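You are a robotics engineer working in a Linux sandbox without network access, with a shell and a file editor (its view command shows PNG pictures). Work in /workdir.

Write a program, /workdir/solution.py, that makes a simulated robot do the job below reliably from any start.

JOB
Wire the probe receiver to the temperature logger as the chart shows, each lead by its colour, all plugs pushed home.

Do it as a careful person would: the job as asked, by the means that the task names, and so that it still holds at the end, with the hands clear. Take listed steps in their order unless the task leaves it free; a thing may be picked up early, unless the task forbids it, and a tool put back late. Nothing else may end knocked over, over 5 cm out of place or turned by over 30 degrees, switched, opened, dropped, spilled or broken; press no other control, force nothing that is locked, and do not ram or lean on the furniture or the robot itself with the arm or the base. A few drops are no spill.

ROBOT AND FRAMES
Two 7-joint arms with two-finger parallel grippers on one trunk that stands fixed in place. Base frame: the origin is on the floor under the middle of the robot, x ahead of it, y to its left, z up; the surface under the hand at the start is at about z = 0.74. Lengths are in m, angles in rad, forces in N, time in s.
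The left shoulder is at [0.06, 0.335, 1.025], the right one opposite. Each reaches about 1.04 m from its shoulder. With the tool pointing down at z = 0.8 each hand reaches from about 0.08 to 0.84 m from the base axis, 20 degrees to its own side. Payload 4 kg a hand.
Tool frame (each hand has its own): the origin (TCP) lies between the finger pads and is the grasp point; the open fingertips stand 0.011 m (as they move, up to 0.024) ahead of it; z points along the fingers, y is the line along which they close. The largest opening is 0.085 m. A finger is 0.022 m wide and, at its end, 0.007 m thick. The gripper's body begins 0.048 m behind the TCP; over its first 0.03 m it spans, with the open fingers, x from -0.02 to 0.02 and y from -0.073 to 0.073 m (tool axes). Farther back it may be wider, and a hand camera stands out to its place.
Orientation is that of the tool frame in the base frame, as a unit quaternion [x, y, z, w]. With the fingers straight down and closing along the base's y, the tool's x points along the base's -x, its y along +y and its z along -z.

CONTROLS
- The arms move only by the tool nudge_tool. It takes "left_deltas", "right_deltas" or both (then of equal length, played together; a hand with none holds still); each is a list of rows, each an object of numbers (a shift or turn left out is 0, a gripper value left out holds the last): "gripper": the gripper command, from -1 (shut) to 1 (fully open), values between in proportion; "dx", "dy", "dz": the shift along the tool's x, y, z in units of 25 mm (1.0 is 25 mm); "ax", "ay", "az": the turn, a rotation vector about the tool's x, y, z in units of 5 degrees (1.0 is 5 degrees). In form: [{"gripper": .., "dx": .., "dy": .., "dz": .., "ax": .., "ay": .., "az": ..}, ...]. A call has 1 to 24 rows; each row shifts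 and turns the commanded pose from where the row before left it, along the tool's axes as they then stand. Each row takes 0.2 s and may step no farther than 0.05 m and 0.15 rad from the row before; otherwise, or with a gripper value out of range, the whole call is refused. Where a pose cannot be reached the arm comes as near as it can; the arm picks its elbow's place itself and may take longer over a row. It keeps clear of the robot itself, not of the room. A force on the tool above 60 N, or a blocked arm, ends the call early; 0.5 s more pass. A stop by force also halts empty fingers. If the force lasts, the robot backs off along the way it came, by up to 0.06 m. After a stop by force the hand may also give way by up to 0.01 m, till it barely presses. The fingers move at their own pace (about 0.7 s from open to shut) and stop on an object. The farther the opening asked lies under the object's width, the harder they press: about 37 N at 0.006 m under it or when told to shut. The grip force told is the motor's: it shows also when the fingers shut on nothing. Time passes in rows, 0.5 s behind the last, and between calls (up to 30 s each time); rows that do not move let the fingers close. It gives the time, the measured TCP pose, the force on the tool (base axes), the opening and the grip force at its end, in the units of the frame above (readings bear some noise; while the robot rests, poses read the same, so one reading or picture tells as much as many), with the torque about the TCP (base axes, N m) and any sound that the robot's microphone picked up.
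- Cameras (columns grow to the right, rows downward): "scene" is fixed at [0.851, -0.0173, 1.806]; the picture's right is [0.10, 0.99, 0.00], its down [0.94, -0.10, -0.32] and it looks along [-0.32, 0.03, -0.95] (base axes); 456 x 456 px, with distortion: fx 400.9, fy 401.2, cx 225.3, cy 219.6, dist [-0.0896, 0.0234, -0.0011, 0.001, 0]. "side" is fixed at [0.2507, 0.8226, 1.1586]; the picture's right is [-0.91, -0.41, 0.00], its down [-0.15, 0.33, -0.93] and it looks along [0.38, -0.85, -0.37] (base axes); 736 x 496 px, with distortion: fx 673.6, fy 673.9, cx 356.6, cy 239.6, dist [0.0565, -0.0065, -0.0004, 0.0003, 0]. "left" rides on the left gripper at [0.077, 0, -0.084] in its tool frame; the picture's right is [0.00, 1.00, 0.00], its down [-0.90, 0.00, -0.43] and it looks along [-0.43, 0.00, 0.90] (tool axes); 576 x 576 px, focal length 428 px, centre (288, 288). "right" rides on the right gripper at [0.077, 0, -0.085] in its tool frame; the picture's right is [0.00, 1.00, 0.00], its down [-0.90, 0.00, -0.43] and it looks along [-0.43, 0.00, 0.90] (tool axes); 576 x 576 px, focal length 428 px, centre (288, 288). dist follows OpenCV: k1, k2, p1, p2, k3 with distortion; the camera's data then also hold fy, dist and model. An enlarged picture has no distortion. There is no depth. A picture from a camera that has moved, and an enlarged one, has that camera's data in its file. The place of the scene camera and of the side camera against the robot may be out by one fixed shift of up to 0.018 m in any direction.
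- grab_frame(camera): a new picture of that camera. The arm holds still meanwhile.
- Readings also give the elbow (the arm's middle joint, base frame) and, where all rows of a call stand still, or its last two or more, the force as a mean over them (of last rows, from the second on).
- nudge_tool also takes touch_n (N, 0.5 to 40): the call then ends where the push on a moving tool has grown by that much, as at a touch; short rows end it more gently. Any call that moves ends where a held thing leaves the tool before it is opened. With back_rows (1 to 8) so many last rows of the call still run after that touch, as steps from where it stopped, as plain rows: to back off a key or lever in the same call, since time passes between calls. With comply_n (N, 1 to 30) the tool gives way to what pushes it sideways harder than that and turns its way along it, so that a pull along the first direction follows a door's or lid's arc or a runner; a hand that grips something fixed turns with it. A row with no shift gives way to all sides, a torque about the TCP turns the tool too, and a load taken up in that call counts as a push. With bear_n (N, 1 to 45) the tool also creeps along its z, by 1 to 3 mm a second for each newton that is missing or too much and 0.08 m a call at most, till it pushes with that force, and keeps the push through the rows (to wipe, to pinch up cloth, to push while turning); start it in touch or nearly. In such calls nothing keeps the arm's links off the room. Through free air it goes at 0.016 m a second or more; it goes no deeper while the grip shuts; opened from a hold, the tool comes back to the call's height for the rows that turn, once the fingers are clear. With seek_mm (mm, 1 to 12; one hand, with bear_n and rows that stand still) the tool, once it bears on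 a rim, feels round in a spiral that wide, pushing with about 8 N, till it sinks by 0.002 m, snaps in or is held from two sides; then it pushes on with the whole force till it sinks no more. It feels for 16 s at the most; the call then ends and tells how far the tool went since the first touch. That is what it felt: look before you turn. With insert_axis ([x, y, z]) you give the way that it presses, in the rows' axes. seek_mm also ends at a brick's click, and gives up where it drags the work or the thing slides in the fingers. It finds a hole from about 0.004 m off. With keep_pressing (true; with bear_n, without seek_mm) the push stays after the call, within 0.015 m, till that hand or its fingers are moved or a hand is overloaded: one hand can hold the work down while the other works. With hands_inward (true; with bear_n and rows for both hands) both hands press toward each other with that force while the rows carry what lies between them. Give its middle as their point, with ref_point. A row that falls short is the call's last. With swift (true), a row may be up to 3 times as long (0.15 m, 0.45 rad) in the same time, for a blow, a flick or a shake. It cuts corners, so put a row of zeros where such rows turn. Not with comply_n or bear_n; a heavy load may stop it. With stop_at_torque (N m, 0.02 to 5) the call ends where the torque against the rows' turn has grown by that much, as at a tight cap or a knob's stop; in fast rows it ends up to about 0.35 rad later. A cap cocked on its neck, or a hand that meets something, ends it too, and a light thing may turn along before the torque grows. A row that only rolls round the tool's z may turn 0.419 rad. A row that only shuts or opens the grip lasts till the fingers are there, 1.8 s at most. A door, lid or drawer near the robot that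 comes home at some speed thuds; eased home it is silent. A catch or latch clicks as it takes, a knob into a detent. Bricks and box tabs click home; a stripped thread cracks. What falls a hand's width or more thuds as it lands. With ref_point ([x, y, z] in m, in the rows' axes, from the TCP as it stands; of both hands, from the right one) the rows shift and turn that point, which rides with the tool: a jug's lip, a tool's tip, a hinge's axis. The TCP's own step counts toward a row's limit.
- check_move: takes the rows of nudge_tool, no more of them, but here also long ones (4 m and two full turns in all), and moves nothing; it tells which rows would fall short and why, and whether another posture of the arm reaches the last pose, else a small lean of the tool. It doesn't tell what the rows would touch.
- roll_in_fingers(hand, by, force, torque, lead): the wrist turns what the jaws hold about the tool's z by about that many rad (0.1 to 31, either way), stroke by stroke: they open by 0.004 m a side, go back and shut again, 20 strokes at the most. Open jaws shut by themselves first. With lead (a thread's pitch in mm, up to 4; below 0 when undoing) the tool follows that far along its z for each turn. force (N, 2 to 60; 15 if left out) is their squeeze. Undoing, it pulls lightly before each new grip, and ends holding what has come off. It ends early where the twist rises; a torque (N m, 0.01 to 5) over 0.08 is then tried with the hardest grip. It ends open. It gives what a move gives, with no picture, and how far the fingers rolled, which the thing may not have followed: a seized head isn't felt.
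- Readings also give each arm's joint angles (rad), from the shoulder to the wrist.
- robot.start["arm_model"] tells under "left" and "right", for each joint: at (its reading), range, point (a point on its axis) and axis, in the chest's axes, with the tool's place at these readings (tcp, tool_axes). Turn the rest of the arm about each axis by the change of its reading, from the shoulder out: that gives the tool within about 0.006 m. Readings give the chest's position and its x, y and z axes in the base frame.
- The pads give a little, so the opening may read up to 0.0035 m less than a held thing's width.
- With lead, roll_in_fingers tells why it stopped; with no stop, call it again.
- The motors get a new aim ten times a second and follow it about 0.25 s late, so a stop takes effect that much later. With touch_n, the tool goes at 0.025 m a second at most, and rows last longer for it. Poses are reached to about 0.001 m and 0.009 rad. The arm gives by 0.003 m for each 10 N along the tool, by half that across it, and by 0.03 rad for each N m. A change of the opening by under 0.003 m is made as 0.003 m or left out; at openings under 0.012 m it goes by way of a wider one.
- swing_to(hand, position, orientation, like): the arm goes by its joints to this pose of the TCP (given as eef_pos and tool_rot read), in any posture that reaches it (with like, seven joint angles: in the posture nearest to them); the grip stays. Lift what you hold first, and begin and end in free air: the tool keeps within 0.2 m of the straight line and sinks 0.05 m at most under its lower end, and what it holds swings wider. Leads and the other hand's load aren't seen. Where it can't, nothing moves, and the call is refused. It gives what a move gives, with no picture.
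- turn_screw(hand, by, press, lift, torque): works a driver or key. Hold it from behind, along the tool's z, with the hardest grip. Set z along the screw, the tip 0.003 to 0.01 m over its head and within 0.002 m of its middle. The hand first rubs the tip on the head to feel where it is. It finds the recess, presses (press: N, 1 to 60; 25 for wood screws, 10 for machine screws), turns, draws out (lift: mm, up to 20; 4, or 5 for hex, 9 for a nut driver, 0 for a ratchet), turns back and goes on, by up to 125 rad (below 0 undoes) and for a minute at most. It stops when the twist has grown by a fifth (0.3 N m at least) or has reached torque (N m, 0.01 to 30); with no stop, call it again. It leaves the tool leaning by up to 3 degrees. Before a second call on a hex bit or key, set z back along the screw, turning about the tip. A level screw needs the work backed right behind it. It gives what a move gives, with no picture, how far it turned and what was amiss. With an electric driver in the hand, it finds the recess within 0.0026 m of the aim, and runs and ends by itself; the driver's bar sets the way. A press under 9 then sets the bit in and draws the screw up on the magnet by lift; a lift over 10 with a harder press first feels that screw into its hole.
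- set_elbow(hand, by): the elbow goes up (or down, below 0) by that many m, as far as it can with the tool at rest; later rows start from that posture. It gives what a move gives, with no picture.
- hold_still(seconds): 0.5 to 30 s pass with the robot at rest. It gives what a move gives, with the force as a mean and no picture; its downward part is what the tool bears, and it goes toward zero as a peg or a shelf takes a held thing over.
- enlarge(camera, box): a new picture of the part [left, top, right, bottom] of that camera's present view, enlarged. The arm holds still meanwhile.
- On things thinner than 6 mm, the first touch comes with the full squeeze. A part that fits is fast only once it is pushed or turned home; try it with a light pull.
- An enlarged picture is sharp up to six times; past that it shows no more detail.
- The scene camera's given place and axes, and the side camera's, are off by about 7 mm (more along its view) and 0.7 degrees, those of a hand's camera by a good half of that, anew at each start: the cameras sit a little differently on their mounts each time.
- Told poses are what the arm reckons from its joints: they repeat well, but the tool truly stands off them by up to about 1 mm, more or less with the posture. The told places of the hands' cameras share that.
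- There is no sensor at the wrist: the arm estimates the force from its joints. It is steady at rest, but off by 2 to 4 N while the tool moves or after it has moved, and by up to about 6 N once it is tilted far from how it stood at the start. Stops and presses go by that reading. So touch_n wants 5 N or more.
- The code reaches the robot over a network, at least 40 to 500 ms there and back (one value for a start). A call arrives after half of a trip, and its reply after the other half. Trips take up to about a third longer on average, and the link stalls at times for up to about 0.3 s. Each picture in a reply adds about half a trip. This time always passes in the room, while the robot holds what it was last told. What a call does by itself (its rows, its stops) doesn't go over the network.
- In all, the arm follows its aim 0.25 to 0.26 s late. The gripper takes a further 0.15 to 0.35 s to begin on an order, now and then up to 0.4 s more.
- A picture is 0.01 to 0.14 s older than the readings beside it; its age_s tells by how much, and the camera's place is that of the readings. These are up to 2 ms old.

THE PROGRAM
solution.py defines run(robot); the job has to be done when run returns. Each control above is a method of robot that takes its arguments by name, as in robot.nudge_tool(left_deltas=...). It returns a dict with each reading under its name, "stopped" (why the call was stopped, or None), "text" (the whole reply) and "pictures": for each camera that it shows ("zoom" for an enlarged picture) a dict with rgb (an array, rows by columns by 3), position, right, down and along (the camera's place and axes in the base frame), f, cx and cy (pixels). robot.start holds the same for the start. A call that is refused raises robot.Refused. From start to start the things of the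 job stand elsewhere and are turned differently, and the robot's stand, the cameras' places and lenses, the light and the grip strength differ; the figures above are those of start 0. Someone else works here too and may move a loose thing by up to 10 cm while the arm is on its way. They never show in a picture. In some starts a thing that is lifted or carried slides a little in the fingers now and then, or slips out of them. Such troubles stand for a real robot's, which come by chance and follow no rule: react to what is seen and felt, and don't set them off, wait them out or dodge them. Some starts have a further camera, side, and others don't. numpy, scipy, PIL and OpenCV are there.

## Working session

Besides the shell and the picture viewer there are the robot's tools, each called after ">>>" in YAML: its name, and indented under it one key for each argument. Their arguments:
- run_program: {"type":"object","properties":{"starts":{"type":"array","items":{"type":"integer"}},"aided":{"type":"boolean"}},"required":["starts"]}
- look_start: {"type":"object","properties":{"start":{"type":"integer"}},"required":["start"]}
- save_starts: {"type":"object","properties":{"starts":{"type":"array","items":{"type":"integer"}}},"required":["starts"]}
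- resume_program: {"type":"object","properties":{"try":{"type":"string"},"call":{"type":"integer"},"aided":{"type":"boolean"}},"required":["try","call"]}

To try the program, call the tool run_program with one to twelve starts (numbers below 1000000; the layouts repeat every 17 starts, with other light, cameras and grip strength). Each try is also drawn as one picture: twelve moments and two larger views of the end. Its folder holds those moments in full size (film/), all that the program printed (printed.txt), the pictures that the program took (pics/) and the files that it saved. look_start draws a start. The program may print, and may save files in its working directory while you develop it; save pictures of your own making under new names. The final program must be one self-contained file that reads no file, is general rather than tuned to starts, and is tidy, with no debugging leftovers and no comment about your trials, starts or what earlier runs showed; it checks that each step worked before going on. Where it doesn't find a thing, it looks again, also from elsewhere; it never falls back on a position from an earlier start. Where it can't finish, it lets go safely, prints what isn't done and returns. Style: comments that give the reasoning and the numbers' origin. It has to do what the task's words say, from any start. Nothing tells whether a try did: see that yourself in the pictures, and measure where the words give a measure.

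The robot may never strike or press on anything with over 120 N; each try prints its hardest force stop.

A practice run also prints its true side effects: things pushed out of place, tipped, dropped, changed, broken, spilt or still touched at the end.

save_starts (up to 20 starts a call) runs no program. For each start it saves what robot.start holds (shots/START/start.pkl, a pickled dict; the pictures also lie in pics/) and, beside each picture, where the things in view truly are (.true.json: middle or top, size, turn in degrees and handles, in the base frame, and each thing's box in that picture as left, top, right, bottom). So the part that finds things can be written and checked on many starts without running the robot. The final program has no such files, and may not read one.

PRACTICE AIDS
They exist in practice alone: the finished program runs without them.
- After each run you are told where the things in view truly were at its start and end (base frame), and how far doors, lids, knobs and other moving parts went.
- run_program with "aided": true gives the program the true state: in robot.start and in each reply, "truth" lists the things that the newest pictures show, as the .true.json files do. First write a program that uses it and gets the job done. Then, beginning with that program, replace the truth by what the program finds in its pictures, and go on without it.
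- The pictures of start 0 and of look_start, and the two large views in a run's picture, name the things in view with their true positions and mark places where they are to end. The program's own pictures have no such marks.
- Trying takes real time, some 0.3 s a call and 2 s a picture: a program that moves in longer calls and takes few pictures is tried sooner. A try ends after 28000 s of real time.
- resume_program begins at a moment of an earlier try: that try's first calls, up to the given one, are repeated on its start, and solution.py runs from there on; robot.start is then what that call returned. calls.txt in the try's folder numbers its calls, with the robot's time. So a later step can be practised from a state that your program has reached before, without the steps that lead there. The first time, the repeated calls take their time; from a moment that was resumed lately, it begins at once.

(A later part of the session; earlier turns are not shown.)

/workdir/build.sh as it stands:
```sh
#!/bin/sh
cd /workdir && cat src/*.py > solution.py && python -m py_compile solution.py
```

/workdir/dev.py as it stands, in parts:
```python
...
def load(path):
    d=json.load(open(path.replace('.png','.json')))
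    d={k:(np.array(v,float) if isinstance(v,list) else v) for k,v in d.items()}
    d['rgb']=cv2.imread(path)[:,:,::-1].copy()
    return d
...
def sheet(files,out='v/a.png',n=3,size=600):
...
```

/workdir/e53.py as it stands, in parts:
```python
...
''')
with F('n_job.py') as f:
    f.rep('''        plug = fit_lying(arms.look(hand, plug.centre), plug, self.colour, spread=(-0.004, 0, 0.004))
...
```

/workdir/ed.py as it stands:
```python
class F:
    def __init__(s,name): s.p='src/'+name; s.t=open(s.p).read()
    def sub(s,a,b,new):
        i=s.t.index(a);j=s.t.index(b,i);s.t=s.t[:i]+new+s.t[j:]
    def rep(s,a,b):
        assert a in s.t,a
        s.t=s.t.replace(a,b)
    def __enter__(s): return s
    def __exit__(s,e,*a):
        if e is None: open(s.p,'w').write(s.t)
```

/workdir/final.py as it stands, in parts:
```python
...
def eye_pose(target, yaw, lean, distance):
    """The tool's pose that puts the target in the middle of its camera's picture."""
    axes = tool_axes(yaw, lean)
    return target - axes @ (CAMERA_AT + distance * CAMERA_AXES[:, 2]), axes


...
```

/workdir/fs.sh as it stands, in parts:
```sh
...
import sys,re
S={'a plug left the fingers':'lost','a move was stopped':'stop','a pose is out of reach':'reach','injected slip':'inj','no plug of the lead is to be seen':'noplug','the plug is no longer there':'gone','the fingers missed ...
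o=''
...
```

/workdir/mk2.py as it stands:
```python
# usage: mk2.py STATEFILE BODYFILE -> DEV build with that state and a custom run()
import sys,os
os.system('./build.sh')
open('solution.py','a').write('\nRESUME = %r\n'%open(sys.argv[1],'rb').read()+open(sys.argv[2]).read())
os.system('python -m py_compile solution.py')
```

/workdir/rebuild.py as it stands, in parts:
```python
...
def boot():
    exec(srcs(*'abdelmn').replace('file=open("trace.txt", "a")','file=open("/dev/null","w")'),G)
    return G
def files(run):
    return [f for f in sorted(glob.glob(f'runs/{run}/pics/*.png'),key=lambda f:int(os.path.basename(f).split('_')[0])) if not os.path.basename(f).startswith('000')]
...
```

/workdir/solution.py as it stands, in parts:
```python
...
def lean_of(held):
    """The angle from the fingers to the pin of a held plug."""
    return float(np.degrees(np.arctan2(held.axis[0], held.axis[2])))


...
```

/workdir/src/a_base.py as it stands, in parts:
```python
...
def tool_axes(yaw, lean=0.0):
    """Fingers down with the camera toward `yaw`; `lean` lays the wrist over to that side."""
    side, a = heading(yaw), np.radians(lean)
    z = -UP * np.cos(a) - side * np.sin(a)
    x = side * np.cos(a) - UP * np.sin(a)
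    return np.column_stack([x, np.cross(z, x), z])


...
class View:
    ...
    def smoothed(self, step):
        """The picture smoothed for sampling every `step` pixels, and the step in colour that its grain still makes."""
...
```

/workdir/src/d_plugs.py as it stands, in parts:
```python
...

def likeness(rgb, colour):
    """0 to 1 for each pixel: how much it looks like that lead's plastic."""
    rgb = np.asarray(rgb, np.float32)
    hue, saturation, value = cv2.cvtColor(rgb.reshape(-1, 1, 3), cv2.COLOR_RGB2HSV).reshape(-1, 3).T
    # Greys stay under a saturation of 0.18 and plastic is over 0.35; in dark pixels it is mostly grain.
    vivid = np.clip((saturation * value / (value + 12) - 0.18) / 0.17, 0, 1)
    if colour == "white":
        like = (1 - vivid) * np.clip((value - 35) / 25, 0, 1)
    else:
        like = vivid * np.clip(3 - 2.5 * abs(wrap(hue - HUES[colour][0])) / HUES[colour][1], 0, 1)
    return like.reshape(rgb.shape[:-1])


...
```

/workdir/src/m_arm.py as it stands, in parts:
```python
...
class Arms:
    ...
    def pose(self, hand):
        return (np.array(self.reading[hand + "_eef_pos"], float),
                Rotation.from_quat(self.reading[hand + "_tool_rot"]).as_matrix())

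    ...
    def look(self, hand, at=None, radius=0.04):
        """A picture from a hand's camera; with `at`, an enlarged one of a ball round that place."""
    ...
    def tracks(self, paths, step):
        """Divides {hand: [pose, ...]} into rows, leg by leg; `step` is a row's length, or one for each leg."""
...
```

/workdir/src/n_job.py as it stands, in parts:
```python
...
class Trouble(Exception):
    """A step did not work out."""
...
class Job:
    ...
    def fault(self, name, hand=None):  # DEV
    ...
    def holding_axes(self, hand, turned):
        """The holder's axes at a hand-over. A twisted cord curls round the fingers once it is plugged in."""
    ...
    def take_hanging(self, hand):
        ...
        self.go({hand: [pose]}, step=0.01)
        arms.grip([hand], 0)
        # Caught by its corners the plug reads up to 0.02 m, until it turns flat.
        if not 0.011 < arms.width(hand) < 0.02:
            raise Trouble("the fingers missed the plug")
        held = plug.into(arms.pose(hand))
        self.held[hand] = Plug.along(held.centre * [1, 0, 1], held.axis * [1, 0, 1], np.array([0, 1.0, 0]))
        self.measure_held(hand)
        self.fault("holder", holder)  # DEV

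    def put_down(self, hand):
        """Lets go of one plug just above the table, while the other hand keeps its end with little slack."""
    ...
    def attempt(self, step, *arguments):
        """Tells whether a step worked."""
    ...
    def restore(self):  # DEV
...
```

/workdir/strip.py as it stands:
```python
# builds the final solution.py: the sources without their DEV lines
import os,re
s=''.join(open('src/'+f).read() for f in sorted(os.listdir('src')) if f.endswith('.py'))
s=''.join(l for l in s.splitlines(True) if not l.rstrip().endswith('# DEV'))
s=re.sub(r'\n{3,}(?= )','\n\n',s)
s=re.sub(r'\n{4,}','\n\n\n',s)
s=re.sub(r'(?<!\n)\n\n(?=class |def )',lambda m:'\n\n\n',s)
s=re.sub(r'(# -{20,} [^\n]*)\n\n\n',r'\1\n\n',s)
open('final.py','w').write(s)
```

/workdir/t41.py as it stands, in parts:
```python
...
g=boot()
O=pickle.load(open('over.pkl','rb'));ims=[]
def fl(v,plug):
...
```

View /workdir/v/a.png

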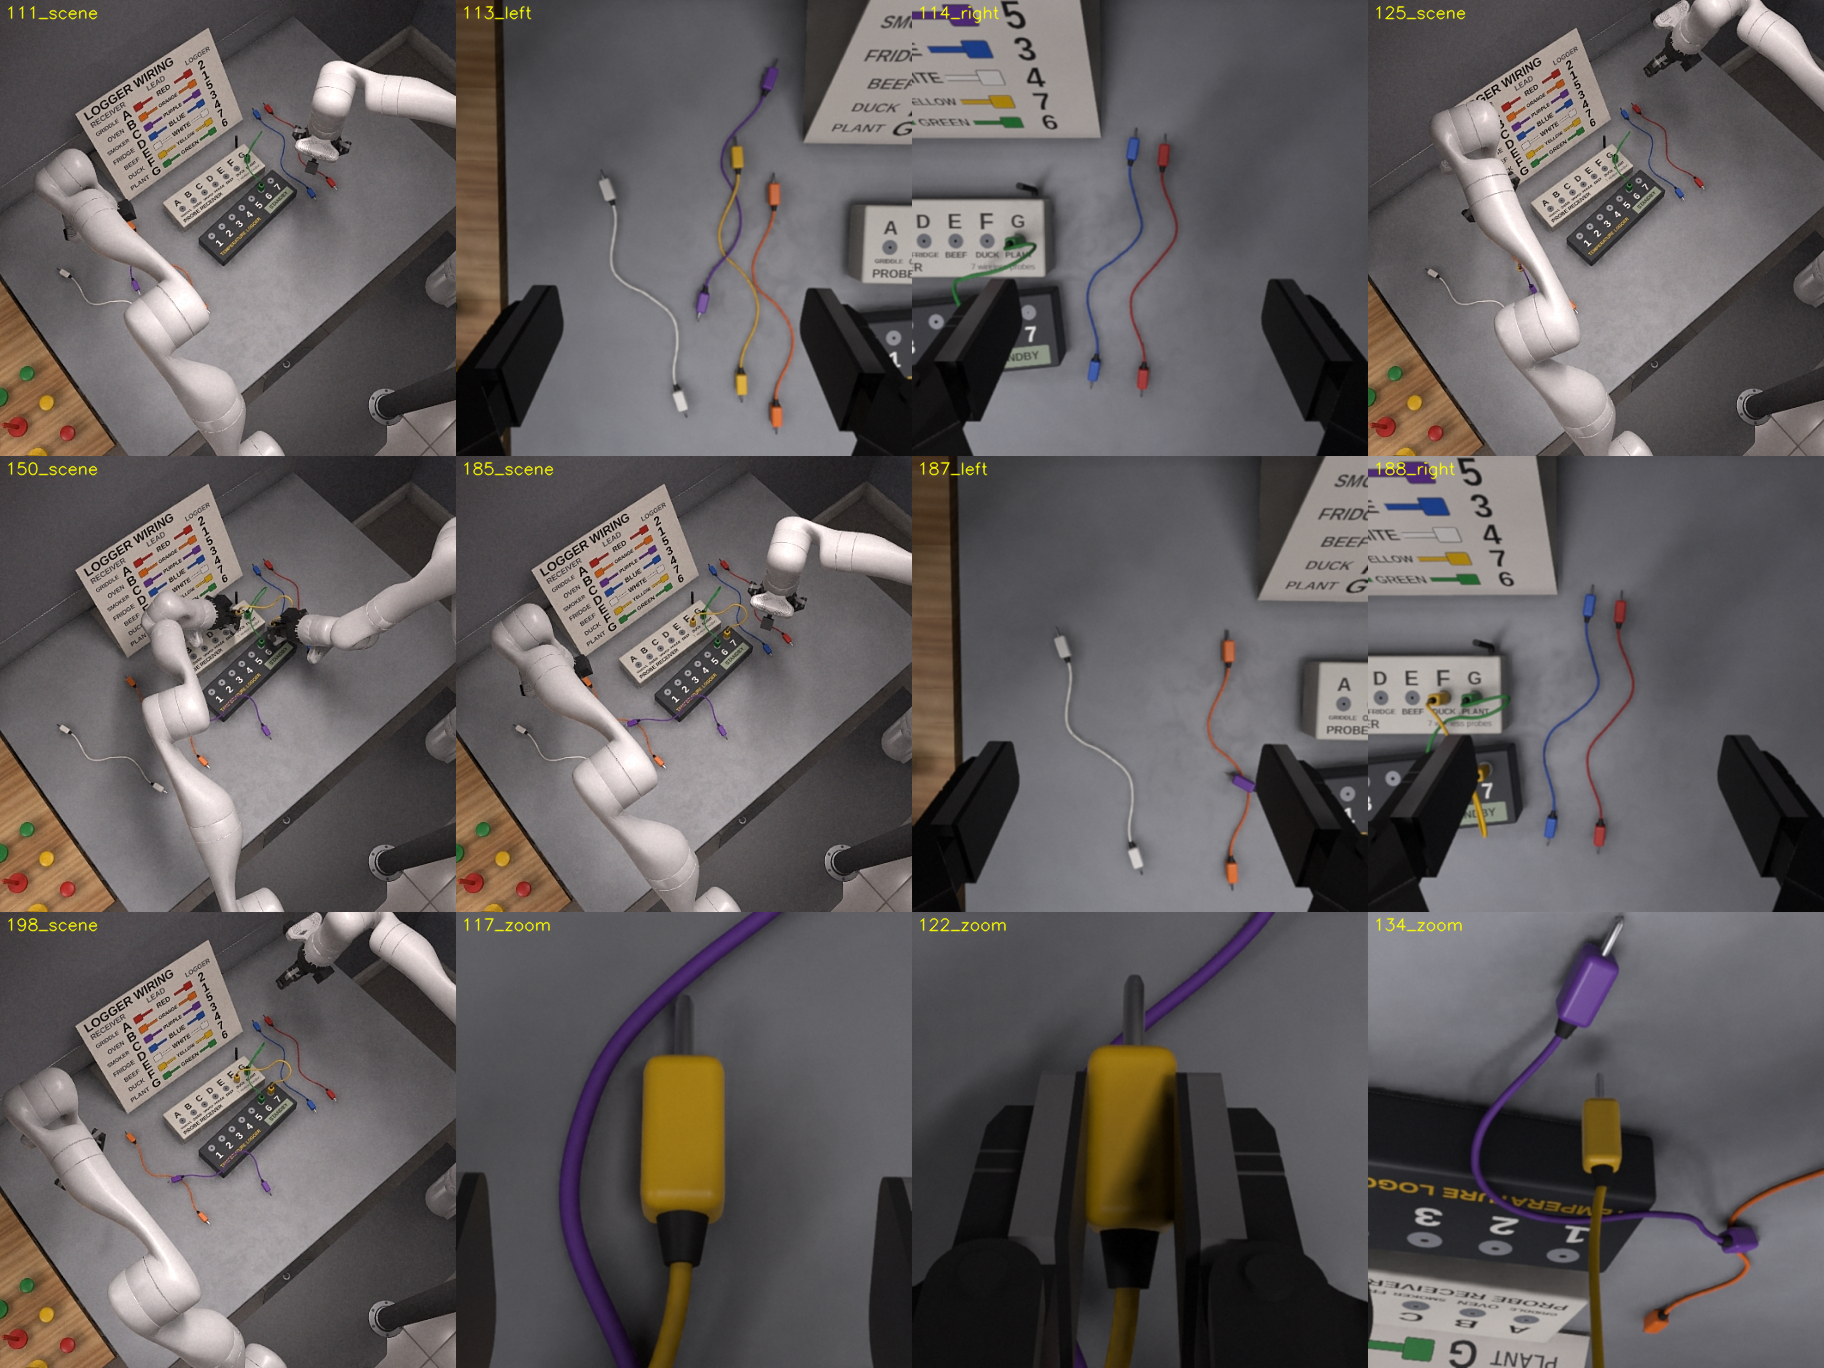

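```bash
cd /workdir && cat > t45.py <<'E'
from rebuild import *
import collections
g=boot()
O=pickle.load(open('over.pkl','rb'))
runs=collections.defaultdict(list)
for o in O: runs[o['run']].append(o)
print(len(runs),collections.Counter(r[:3] for r in runs))
def view(f,gain):
    cam=g['Camera'](dict(rgb=np.ones((576,576,3))));cam.gain=gain;return g['View'](load(f),cam)
ims=[];n=0
for r in sorted(runs):
    if r[:3] not in('033','041','043','044','047','032','031','030'): continue
    fs=files(r);first={}
    os_=runs[r];n+=1
    # left overview before yellow and before purple
    def over(colour,hand):
        for o in os_:
            if o['colour']==colour and o['hand']==hand: return o
    for c0,c1,hand,cols in(('yellow','purple','left',('purple','orange')),('green','blue','right',('blue','red'))):
        a,b=over(c0,hand),over(c1,hand)
        if not a or not b: print(r,'no pick of',c1 if a else c0,'by',hand);continue
        A,B=view(a['over'],a['gain']),view(b['over'],b['gain'])
        for c in cols:
            m=[np.argwhere(g['likeness'](v.smoothed(1)[0][:440],c)>0.7) for v in(A,B)]
            if min(map(len,m))<30: d=999
            else:
                from scipy.spatial import cKDTree
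                d=np.percentile(cKDTree(m[1]).query(m[0])[0],90)
            if d>60:
                print(r,int(r.split('start')[1])%17,c,round(d))
                for o in(a,b):
                    im=cv2.resize(cv2.imread(o['over']),(240,240),interpolation=cv2.INTER_AREA);cv2.putText(im,r+' '+c,(2,12),0,0.4,(0,255,255),1);ims.append(im)
print(n);sheet(ims[:48],n=8,size=240)
E
python t45.py
```

```text
81 Counter({'028': 12, '041': 12, '043': 12, '044': 12, '047': 11, '026': 8, '027': 8, '024': 6})
041_start17 0 purple 77
041_start21 4 red 69
041_start22 5 orange 75
041_start22 no pick of blue by right
041_start49 15 purple 70
041_start66 15 purple 65
043_start340015 15 purple 68
044_start284921 1 blue 62
044_start399777 5 orange 78
044_start694314 0 purple 78
044_start826765 4 red 72
047_start399658 5 orange 74
047_start587912 1 blue 71
47
```

View /workdir/v/a.png

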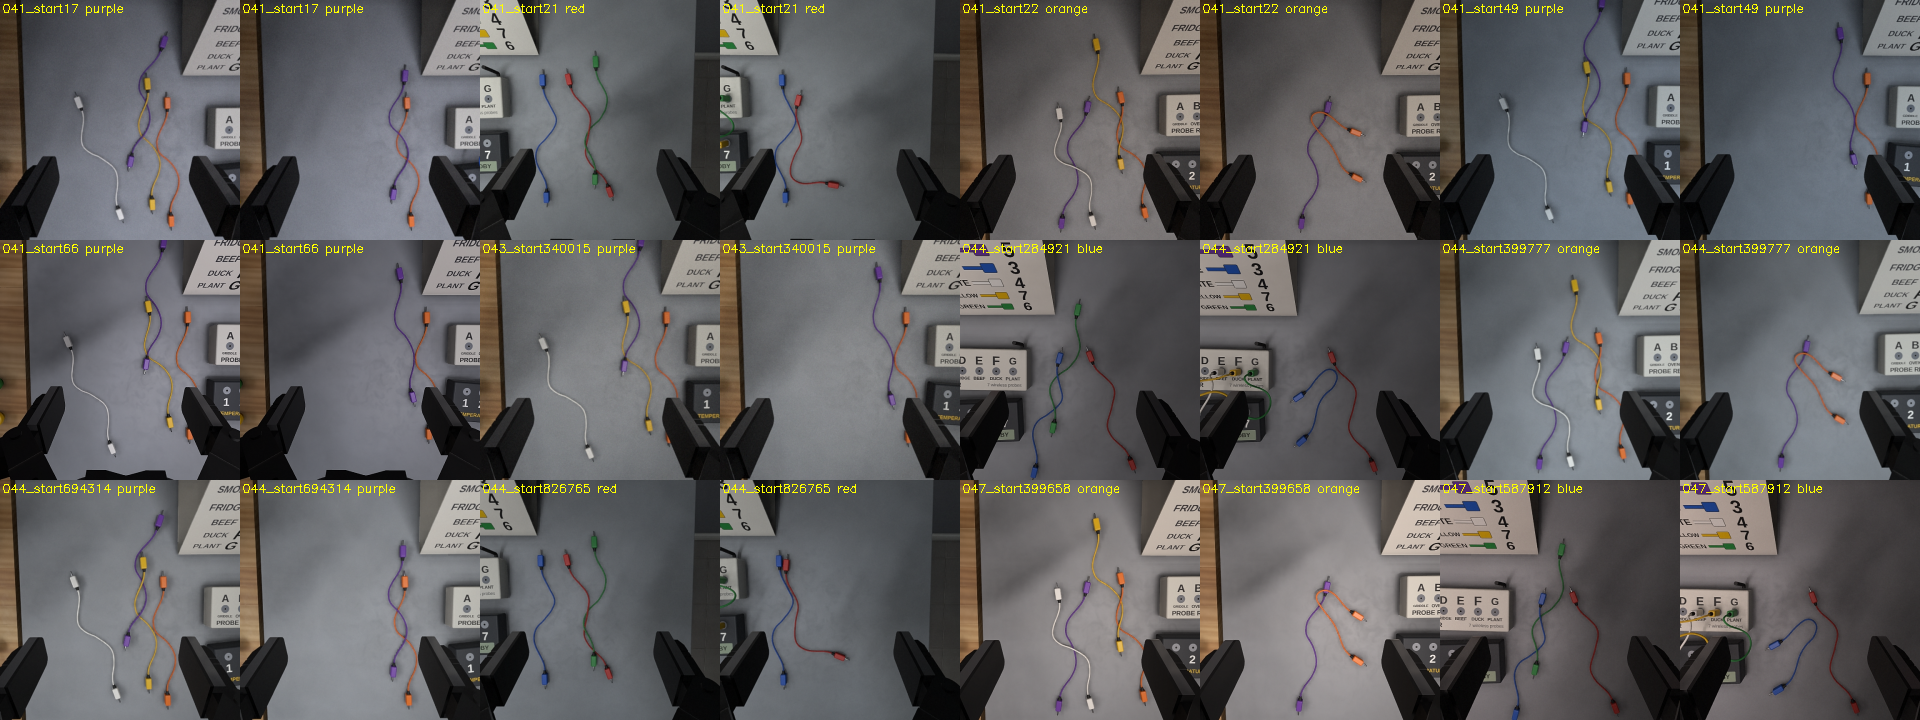

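```bash
cd /workdir && ls runs/048_start652919/pics/000*png; grep -E " (18[5-9]|19[0-9])\.[0-9] s" runs/048_start652919/calls.txt; cat > body.txt <<'E'
def run(robot):
    job = Job(robot); job.restore(); arms = job.arms
    arms.reading = robot.hold_still(seconds=0.5)
    job.colour = "yellow"
    arms.move({"right": [(np.array([0.45, -0.1, 1.05]), tool_axes(-30, 10)), eye_pose(np.array([0.58, 0.22, 0.82]), -55, 30, 0.45)]})
    real = arms.move
    def move(paths, step=0.04, **o):
        for p in paths["left"]:
            a = arms.pose("left"); n = int(np.linalg.norm(p[0] - a[0]) / 0.075) + 1
            for q in [t for t in arms.tracks({"left": [p]}, 0.001)["left"]][::-1][::75][::-1]:
                real({"left": [q]}, step, **o); arms.look("right")
                if q[0][1] < 0.13: raise Trouble("end")
        return True
    arms.move = move
    job.attempt(job.hang_over, "left", job.station, job.holding_axes("left", 0))
E
python mk2.py runs/048_start652919/state_188.*.pkl body.txt
```

```text
runs/048_start652919/pics/000_left.png
runs/048_start652919/pics/000_right.png
runs/048_start652919/pics/000_scene.png
runs/048_start652919/pics/000_side.png
95 185.0 s nudge_tool
96 186.4 s nudge_tool
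97 188.3 s nudge_tool
98 188.6 s enlarge
99 193.0 s nudge_tool
100 193.3 s grab_frame
101 198.2 s nudge_tool
102 199.6 s nudge_tool
```

>>> resume_program:
  try: "048_start652919"
  call: 98

```text
start 652919: the program ran to its end; ended at 216 s after 25 calls; force stops 0; side effects: yellow lead a is still touched; picture: runs/054_start652919/film.png
truly, at the start (base frame, m): red lead middle [0.619, -0.327, 0.742]; red plug middle [0.77, -0.341, 0.747], turned -95.0 degrees; red plug middle [0.468, -0.314, 0.747], turned -95.0 degrees; orange lead middle [0.575, 0.19, 0.742]; orange plug middle [0.726, 0.196, 0.747], turned -88.0 degrees; orange plug middle [0.423, 0.183, 0.747], turned -88.0 degrees; purple lead middle [0.725, 0.249, 0.743]; purple plug middle [0.87, 0.205, 0.747], turned -108.0 degrees; purple plug middle [0.576, 0.286, 0.747], turned -102.0 degrees; blue lead middle [0.629, -0.275, 0.742]; blue plug middle [0.778, -0.302, 0.747], turned -100.0 degrees; blue plug middle [0.479, -0.248, 0.747], turned -100.0 degrees; white lead middle [0.585, 0.363, 0.742]; white plug middle [0.728, 0.413, 0.747], turned -71.0 degrees; white plug middle [0.443, 0.312, 0.747], turned -71.0 degrees; yellow lead middle [0.619, 0.237, 0.743]
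truly, at the end (base frame, m): red lead middle [0.619, -0.327, 0.742]; red plug middle [0.77, -0.341, 0.747], turned -95.0 degrees; red plug middle [0.468, -0.314, 0.747], turned -95.0 degrees; orange lead middle [0.575, 0.19, 0.742]; orange plug middle [0.726, 0.196, 0.747], turned -88.0 degrees; orange plug middle [0.423, 0.183, 0.747], turned -88.0 degrees; purple lead middle [0.648, 0.206, 0.744]; purple plug middle [0.801, 0.205, 0.747], turned -87.0 degrees; purple plug middle [0.494, 0.199, 0.747], turned -83.0 degrees; blue lead middle [0.629, -0.275, 0.742]; blue plug middle [0.778, -0.302, 0.747], turned -100.0 degrees; blue plug middle [0.479, -0.248, 0.747], turned -100.0 degrees; white lead middle [0.585, 0.363, 0.742]; white plug middle [0.728, 0.413, 0.747], turned -71.0 degrees; white plug middle [0.443, 0.312, 0.747], turned -71.0 degrees; yellow lead middle [0.425, 0.113, 1.014]
```

```bash
cd /workdir && cp final_047.py solution.py; python - <<'E'
from dev import *
fs=[f for f in sorted(glob.glob('runs/054_start652919/pics/*right.png')) if '000' not in f]
ims=[(255*(cv2.imread(f)[::-1,::-1]/255)**0.7).astype(np.uint8) for f in fs]
print(len(ims));sheet(ims[:12],n=5,size=380)
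E
grep "^   t .*left" runs/054_start652919/trace.txt | cut -c1-60
```

```text
11
   t 195.5 left [0.7415 0.2412 0.8293] [ 0.3  0.7 -1.8] F [1
   t 197.7 left [0.6888 0.2357 0.8853] [-0.4 -0.4  0.6] F [0
   t 199.5 left [0.6373 0.2314 0.938 ] [ 0.1 -0.3 -0.3] F [0
   t 201.6 left [0.5848 0.2275 0.993 ] [-0.4  0.2  1.1] F [1
   t 203.3 left [0.5854 0.228  1.0661] [ 0.4  0.6 -0.8] F [0
   t 205.4 left [0.5851 0.2269 1.1415] [-0.1 -0.4 -0.4] F [-
   t 207.8 left [0.5242 0.2242 1.1424] [-0.3  0.4  0.7] F [1
   t 209.9 left [0.4503 0.2196 1.1416] [ 0.3 -0.4 -0.3] F [0
   t 211.3 left [0.45   0.2085 1.1412] [-0.1 -0.1 -0.4] F [0
   t 213.2 left [0.4491 0.1342 1.142 ] [0.2 0.4 0.3] F [0.0,
   t 215.3 left [0.4486 0.0583 1.141 ] [ 0.8 -0.6 -0.8] F [0
```

View /workdir/v/a.png

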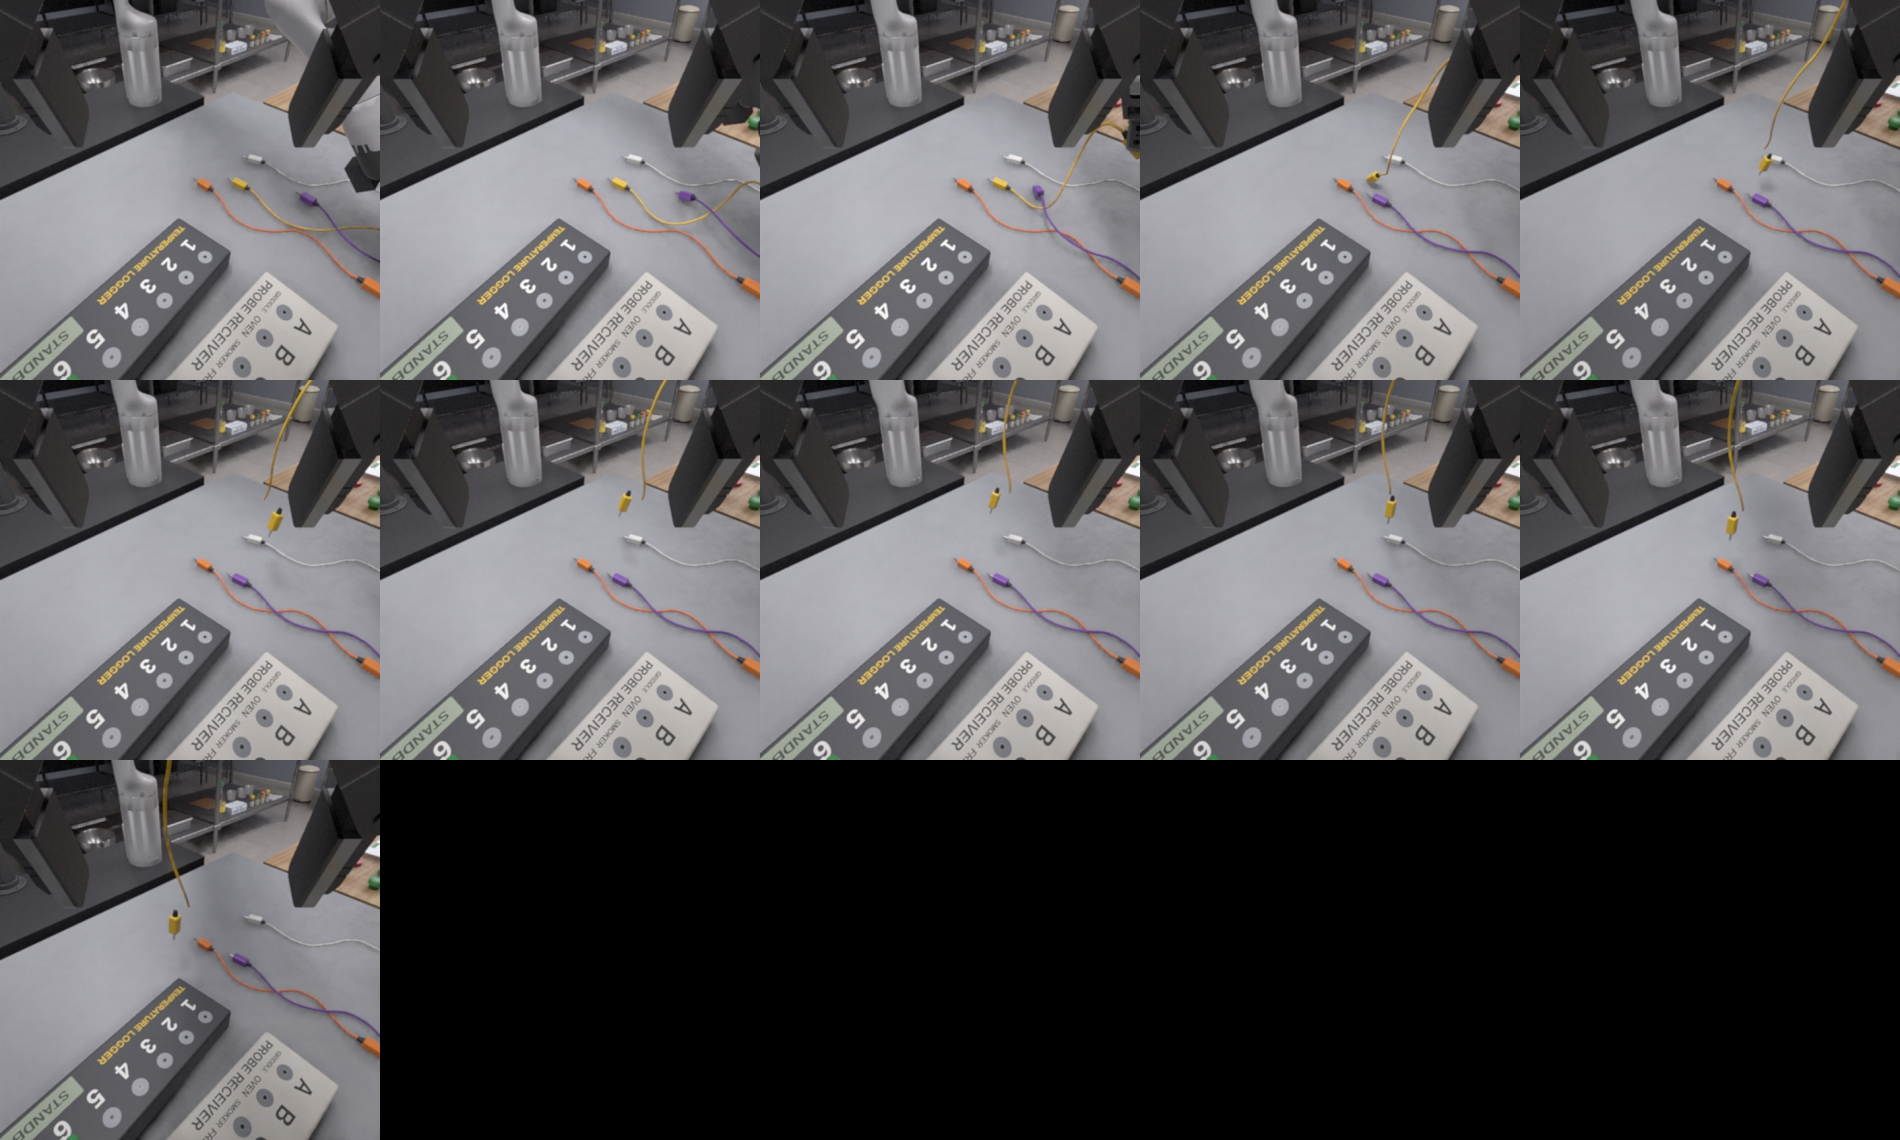

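```bash
cd /workdir && python - <<'E'
from ed import F
with F('n_job.py') as f:
    f.rep('''        self.fault("holder", holder)  # DEV
''','''        self.fault("holder", holder)  # DEV
        if abs(lean_of(self.held[holder])) < 70 and self.fault("unfit"): self.held[holder].score = 0  # DEV
''')
E
./build.sh && cat >> solution.py <<'E'
FAULTS = ["poor", "unfit", "none"]
E
sed -i "s/'the hanging plug is out of reach':'far'/'the hanging plug is out of reach':'far','the plug has slid in the fingers':'back'/" fs.sh
```

```text
(no output)
```

>>> run_program:
  starts: [652919,19,22,23,25,28]

```text
start 652919: the program ran to its end; ended at 1231 s after 633 calls; force stops 0; side effects: none; picture: runs/055_start652919/film.png
truly, at the start (base frame, m): red lead middle [0.619, -0.327, 0.742]; red plug middle [0.77, -0.341, 0.747], turned -95.0 degrees; red plug middle [0.468, -0.314, 0.747], turned -95.0 degrees; orange lead middle [0.575, 0.19, 0.742]; orange plug middle [0.726, 0.196, 0.747], turned -88.0 degrees; orange plug middle [0.423, 0.183, 0.747], turned -88.0 degrees; purple lead middle [0.725, 0.249, 0.743]; purple plug middle [0.87, 0.205, 0.747], turned -108.0 degrees; purple plug middle [0.576, 0.286, 0.747], turned -102.0 degrees; blue lead middle [0.629, -0.275, 0.742]; blue plug middle [0.778, -0.302, 0.747], turned -100.0 degrees; blue plug middle [0.479, -0.248, 0.747], turned -100.0 degrees; white lead middle [0.585, 0.363, 0.742]; white plug middle [0.728, 0.413, 0.747], turned -71.0 degrees; white plug middle [0.443, 0.312, 0.747], turned -71.0 degrees; yellow lead middle [0.619, 0.237, 0.743]
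truly, at the end (base frame, m): red lead middle [0.642, 0.022, 0.844]; red plug middle [0.553, 0.016, 0.793], turned 96.0 degrees; red plug middle [0.66, 0.064, 0.793], turned 180.0 degrees; orange lead middle [0.594, -0.008, 0.821]; orange plug middle [0.66, 0.026, 0.793], turned 0.0 degrees; orange plug middle [0.549, 0.053, 0.793], turned -175.0 degrees; purple lead middle [0.598, -0.084, 0.86]; purple plug middle [0.66, -0.012, 0.793], turned -1.0 degrees; purple plug middle [0.565, -0.098, 0.793], turned -174.0 degrees; blue lead middle [0.602, -0.011, 0.803]; blue plug middle [0.557, -0.022, 0.793], turned 129.0 degrees; blue plug middle [0.66, -0.05, 0.793], turned 85.0 degrees; white lead middle [0.575, -0.065, 0.842]; white plug middle [0.66, -0.088, 0.793], turned -4.0 degrees; white plug middle [0.561, -0.06, 0.793], turned 97.0 degrees; yellow lead middle [0.592, -0.18, 0.86]
All leads are wired as the chart shows.

start 19: the program ran to its end; ended at 1278 s after 675 calls; force stops 0; side effects: none; picture: runs/055_start19/film.png
truly, at the start (base frame, m): red lead middle [0.774, -0.258, 0.742]; red plug middle [0.918, -0.304, 0.747], turned -108.0 degrees; red plug middle [0.629, -0.212, 0.747], turned -108.0 degrees; orange lead middle [0.557, 0.225, 0.744]; orange plug middle [0.709, 0.233, 0.747], turned -90.0 degrees; orange plug middle [0.406, 0.228, 0.747], turned -89.0 degrees; purple lead middle [0.664, 0.291, 0.742]; purple plug middle [0.815, 0.298, 0.747], turned -87.0 degrees; purple plug middle [0.512, 0.284, 0.747], turned -87.0 degrees; blue lead middle [0.597, -0.254, 0.742]; blue plug middle [0.748, -0.262, 0.747], turned -93.0 degrees; blue plug middle [0.446, -0.245, 0.747], turned -93.0 degrees; white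 lead middle [0.576, 0.383, 0.742]; white plug middle [0.725, 0.358, 0.747], turned -99.0 degrees; white plug middle [0.426, 0.408, 0.747], turned -99.0 degrees; yellow lead middle [0.661, 0.215, 0.742]
truly, at the end (base frame, m): red lead middle [0.641, 0.033, 0.831]; red plug middle [0.667, 0.08, 0.793], turned -89.0 degrees; red plug middle [0.559, 0.033, 0.793], turned -88.0 degrees; orange lead middle [0.596, 0.008, 0.828]; orange plug middle [0.668, 0.042, 0.793], turned -1.0 degrees; orange plug middle [0.558, 0.071, 0.793], turned -178.0 degrees; purple lead middle [0.6, -0.065, 0.86]; purple plug middle [0.668, 0.004, 0.793], turned -1.0 degrees; purple plug middle [0.563, -0.081, 0.793], turned -178.0 degrees; blue lead middle [0.607, 0.003, 0.806]; blue plug middle [0.56, -0.005, 0.793], turned 128.0 degrees; blue plug middle [0.668, -0.034, 0.793], turned 85.0 degrees; white lead middle [0.581, -0.076, 0.861]; white plug middle [0.669, -0.072, 0.793], turned -4.0 degrees; white plug middle [0.561, -0.043, 0.793], turned -179.0 degrees; yellow lead middle [0.595, -0.162, 0.861]
All leads are wired as the chart shows.

start 22: the program ran to its end; ended at 1127 s after 615 calls; force stops 0; side effects: none; picture: runs/055_start22/film.png
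truly, at the start (base frame, m): red lead middle [0.557, -0.414, 0.742]; red plug middle [0.701, -0.458, 0.747], turned -107.0 degrees; red plug middle [0.412, -0.368, 0.747], turned -107.0 degrees; orange lead middle [0.589, 0.178, 0.743]; orange plug middle [0.737, 0.21, 0.748], turned -78.0 degrees; orange plug middle [0.441, 0.146, 0.747], turned -78.0 degrees; purple lead middle [0.566, 0.327, 0.742]; purple plug middle [0.715, 0.29, 0.747], turned -103.0 degrees; purple plug middle [0.415, 0.359, 0.747], turned -98.0 degrees; blue lead middle [0.575, -0.227, 0.742]; blue plug middle [0.717, -0.279, 0.747], turned -110.0 degrees; blue plug middle [0.433, -0.174, 0.747], turned -110.0 degrees; white lead middle [0.561, 0.326, 0.744]; white plug middle [0.699, 0.36, 0.747], turned -82.0 degrees; white plug middle [0.421, 0.279, 0.747], turned -74.0 degrees; yellow lead middle [0.715, 0.239, 0.743]
truly, at the end (base frame, m): red lead middle [0.666, 0.06, 0.857]; red plug middle [0.578, 0.051, 0.793], turned 91.0 degrees; red plug middle [0.687, 0.082, 0.793], turned -179.0 degrees; orange lead middle [0.643, 0.094, 0.835]; orange plug middle [0.688, 0.044, 0.793], turned -180.0 degrees; orange plug middle [0.578, 0.089, 0.793], turned 179.0 degrees; purple lead middle [0.642, -0.014, 0.856]; purple plug middle [0.578, -0.063, 0.793], turned 178.0 degrees; purple plug middle [0.688, 0.006, 0.793], turned 89.0 degrees; blue lead middle [0.647, -0.008, 0.864]; blue plug middle [0.578, 0.013, 0.793], turned 90.0 degrees; blue plug middle [0.689, -0.032, 0.793], turned 90.0 degrees; white lead middle [0.646, -0.026, 0.827]; white plug middle [0.689, -0.07, 0.793], turned 177.0 degrees; white plug middle [0.578, -0.025, 0.793], turned 177.0 degrees; yellow lead middle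 [0.615, -0.152, 0.868]
All leads are wired as the chart shows.

start 23: the program ran to its end; ended at 1240 s after 707 calls; force stops 0; side effects: none; picture: runs/055_start23/film.png
truly, at the start (base frame, m): red lead middle [0.699, -0.272, 0.742]; red plug middle [0.84, -0.325, 0.747], turned -110.0 degrees; red plug middle [0.557, -0.219, 0.747], turned -111.0 degrees; orange lead middle [0.633, 0.194, 0.742]; orange plug middle [0.783, 0.208, 0.747], turned -85.0 degrees; orange plug middle [0.482, 0.18, 0.747], turned -85.0 degrees; purple lead middle [0.739, 0.255, 0.742]; purple plug middle [0.89, 0.257, 0.747], turned -89.0 degrees; purple plug middle [0.587, 0.254, 0.747], turned -89.0 degrees; blue lead middle [0.592, -0.248, 0.744]; blue plug middle [0.738, -0.211, 0.747], turned -74.0 degrees; blue plug middle [0.443, -0.281, 0.747], turned -77.0 degrees; white lead middle [0.736, 0.372, 0.742]; white plug middle [0.878, 0.322, 0.747], turned -109.0 degrees; white plug middle [0.592, 0.423, 0.747], turned -109.0 degrees; yellow lead middle [0.544, 0.281, 0.742]
truly, at the end (base frame, m): red lead middle [0.646, 0.054, 0.843]; red plug middle [0.561, 0.051, 0.793], turned 91.0 degrees; red plug middle [0.654, 0.087, 0.793], turned -175.0 degrees; orange lead middle [0.631, 0.083, 0.842]; orange plug middle [0.56, 0.089, 0.793], turned -180.0 degrees; orange plug middle [0.658, 0.049, 0.793], turned 5.0 degrees; purple lead middle [0.616, -0.008, 0.856]; purple plug middle [0.563, -0.063, 0.793], turned 179.0 degrees; purple plug middle [0.662, 0.012, 0.793], turned 94.0 degrees; blue lead middle [0.608, 0.015, 0.805]; blue plug middle [0.562, 0.013, 0.793], turned 124.0 degrees; blue plug middle [0.666, -0.026, 0.793],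 turned 91.0 degrees; white lead middle [0.598, -0.094, 0.835]; white plug middle [0.67, -0.064, 0.793], turned 5.0 degrees; white plug middle [0.563, -0.025, 0.793], turned -180.0 degrees; yellow lead middle [0.633, -0.105, 0.858]
All leads are wired as the chart shows.

start 25: the program ran to its end; ended at 1088 s after 615 calls; force stops 0; side effects: none; picture: runs/055_start25/film.png
truly, at the start (base frame, m): red lead middle [0.597, -0.349, 0.742]; red plug middle [0.747, -0.335, 0.747], turned -85.0 degrees; red plug middle [0.446, -0.363, 0.747], turned -85.0 degrees; orange lead middle [0.58, 0.225, 0.744]; orange plug middle [0.723, 0.203, 0.747], turned -103.0 degrees; orange plug middle [0.433, 0.24, 0.747], turned -96.0 degrees; purple lead middle [0.696, 0.244, 0.742]; purple plug middle [0.837, 0.198, 0.747], turned -108.0 degrees; purple plug middle [0.557, 0.292, 0.747], turned -112.0 degrees; blue lead middle [0.547, -0.249, 0.742]; blue plug middle [0.696, -0.276, 0.747], turned -100.0 degrees; blue plug middle [0.398, -0.222, 0.747], turned -100.0 degrees; white lead middle [0.526, 0.401, 0.742]; white plug middle [0.676, 0.38, 0.747], turned -98.0 degrees; white plug middle [0.375, 0.421, 0.747], turned -98.0 degrees; yellow lead middle [0.595, 0.319, 0.742]
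truly, at the end (base frame, m): red lead middle [0.648, 0.028, 0.845]; red plug middle [0.56, 0.021, 0.793], turned 90.0 degrees; red plug middle [0.664, 0.071, 0.793], turned 178.0 degrees; orange lead middle [0.595, -0.001, 0.842]; orange plug middle [0.663, 0.033, 0.793], turned -2.0 degrees; orange plug middle [0.56, 0.059, 0.793], turned -179.0 degrees; purple lead middle [0.609, -0.032, 0.846]; purple plug middle [0.559, -0.093, 0.793], turned 178.0 degrees; purple plug middle [0.662, -0.005, 0.793], turned 87.0 degrees; blue lead middle [0.616, -0.045, 0.802]; blue plug middle [0.559, -0.017, 0.793], turned 88.0 degrees; blue plug middle [0.661, -0.043, 0.793], turned 85.0 degrees; white lead middle [0.573, -0.064, 0.842]; white plug middle [0.659, -0.081, 0.793], turned -7.0 degrees; white plug middle [0.559, -0.055, 0.793], turned 91.0 degrees; yellow lead middle [0.598, -0.14, 0.813]
All leads are wired as the chart shows.

start 28: the program ran to its end; ended at 1231 s after 676 calls; force stops 0; side effects: none; picture: runs/055_start28/film.png
truly, at the start (base frame, m): red lead middle [0.63, -0.228, 0.742]; red plug middle [0.781, -0.227, 0.747], turned -89.0 degrees; red plug middle [0.478, -0.229, 0.747], turned -89.0 degrees; orange lead middle [0.579, 0.31, 0.742]; orange plug middle [0.727, 0.28, 0.747], turned -102.0 degrees; orange plug middle [0.431, 0.34, 0.747], turned -102.0 degrees; purple lead middle [0.735, 0.368, 0.742]; purple plug middle [0.886, 0.38, 0.747], turned -85.0 degrees; purple plug middle [0.584, 0.355, 0.747], turned -85.0 degrees; blue lead middle [0.577, -0.166, 0.742]; blue plug middle [0.728, -0.155, 0.747], turned -86.0 degrees; blue plug middle [0.426, -0.178, 0.747], turned -86.0 degrees; white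 lead middle [0.669, 0.423, 0.742]; white plug middle [0.82, 0.404, 0.747], turned -97.0 degrees; white plug middle [0.519, 0.441, 0.747], turned -97.0 degrees; yellow lead middle [0.77, 0.27, 0.742]
truly, at the end (base frame, m): red lead middle [0.636, 0.11, 0.856]; red plug middle [0.559, 0.113, 0.793], turned 94.0 degrees; red plug middle [0.671, 0.151, 0.793], turned -180.0 degrees; orange lead middle [0.609, 0.093, 0.847]; orange plug middle [0.672, 0.113, 0.793], turned 0.0 degrees; orange plug middle [0.557, 0.151, 0.793], turned -177.0 degrees; purple lead middle [0.603, 0.009, 0.86]; purple plug middle [0.672, 0.075, 0.793], turned 0.0 degrees; purple plug middle [0.566, -0.001, 0.793], turned -177.0 degrees; blue lead middle [0.644, 0.029, 0.832]; blue plug middle [0.673, 0.037, 0.793], turned -1.0 degrees; blue plug middle [0.561, 0.075, 0.793], turned -91.0 degrees; white lead middle [0.585, 0.002, 0.861]; white plug middle [0.674, -0.001, 0.793], turned -2.0 degrees; white plug middle [0.564, 0.037, 0.793], turned -179.0 degrees; yellow lead middle [0.634, -0.036, 0.857]
All leads are wired as the chart shows.
```

```bash
cd /workdir && ./build.sh && python strip.py && python lint.py; wc -l final.py; grep -n "DEV" final.py | head; awk 'length>110' final.py | wc -l; ls
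```

```text
unused ['__init__', '__init__', '__init__', '__init__', '__init__', '__init__', '__init__', '__init__']
attr never read set()
self.x undefined set()
1808 final.py
108
__pycache__
allplugs.pkl
at.py
body.txt
build.sh
cand.py
cand2.py
cand3.py
close.pkl
dev.py
e46.py
e48.py
e52.py
e53.py
ed.py
endsheet.py
entries.py
exp1.py
final.py
final_044.py
final_047.py
fs.sh
gains.pkl
insp.pkl
kin0.py
last.py
lib0.py
lint.py
mk2.py
mkprobe.py
over.pkl
p1.txt
p2.txt
pics
probe.py
rebuild.py
res.py
runs
seated.pkl
seated_out.pkl
shots
sm.sh
solution.py
src
src_old022
src_old024
src_old025
src_old026
src_old028
src_old044
src_old047
src_old048
start0
state32.pkl
state590866.pkl
strip.py
t1.py
t10.py
t11.py
t12.py
t13.py
t14.py
t15.py
t16.py
t17.py
t18.py
t19.py
t2.py
t20.py
t21.py
t22.py
t23.py
t24.py
t25.py
t26.py
t27.py
t28.py
t29.py
t3.py
t30.py
t31.py
t32.py
t33.py
t34.py
t35.py
t36.py
t37.py
t38.py
t39.py
t4.py
t40.py
t41.py
t42.py
t43.py
t44.py
t45.py
t5.py
t6.py
t7.py
t8.py
t9.py
tr.sh
v
zs.py
```

```bash
cd /workdir && W=300 ./fs.sh 055_start652919 055_start19 055_start22 055_start23 055_start25 055_start28 2>&1 | head -80
```

```text
## 055_start652919 1231.3 | All leads are wired as the chart shows. 
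 green@51 Pt<unfit@106>pt(far@141)ts
 yellow@252 Pts
 white@379 P<poor@399>(back@404)Pts
 blue@540 Pt<unfit@600>pt(far@634)ts
 purple@748 Pts
 orange@878 P<poor@898>(back@903)Pts
 red@1037 Pt<unfit@1096>pts
## 055_start19 1277.5 | All leads are wired as the chart shows. 
 green@49 Pt<unfit@102>pt(far@136)ts
 yellow@245 Pts
 white@366 P<poor@387>(back@391)Pts
 blue@546 Pt<unfit@601>pt(far@635)ts
 purple@747 Pts
 orange@864 P<poor@886>(back@891)Pts
 red@1017 Ptpt<unfit@1148>pts
## 055_start22 1127.4 | All leads are wired as the chart shows. 
 green@50 Pts
 yellow@185 P<poor@203>(back@207)Pts
 white@333 Pt<unfit@389>pt(notfree@424)ts
 blue@522 Pts
 purple@639 Ptpts
 orange@784 Pt<unfit@843>pts
 red@968 Pts
## 055_start23 1240.0 | All leads are wired as the chart shows. 
 green@46 Pt<unfit@101>pt(far@133)ts
 yellow@231 Ptpts
 white@385 P<poor@409>(back@413)Pts
 blue@549 Pt<unfit@607>pt(far@639)ts
 purple@735 Ptpts
 orange@903 Ptpts
 red@1058 Pt<unfit@1120>pts
## 055_start25 1087.9 | All leads are wired as the chart shows. 
 green@49 Pt<unfit@101>pts
 yellow@207 Pts
 white@320 P<poor@338>(back@342)Pts
 blue@471 Pt<unfit@523>pts
 purple@622 Ptpts
 orange@767 P<poor@785>(back@789)Pts
 red@908 Pt<unfit@961>pts
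## 055_start28 1230.7 | All leads are wired as the chart shows. 
 green@47 Pt<unfit@97>pts
 yellow@199 Ptpts
 white@371 P<poor@396>(back@401)Pts
 blue@526 Ptpt<unfit@622>pt(far@653)ts
 purple@746 Pts
 orange@867 P<poor@893>(back@898)Pts
 red@1028 Pt<unfit@1094>pts
```

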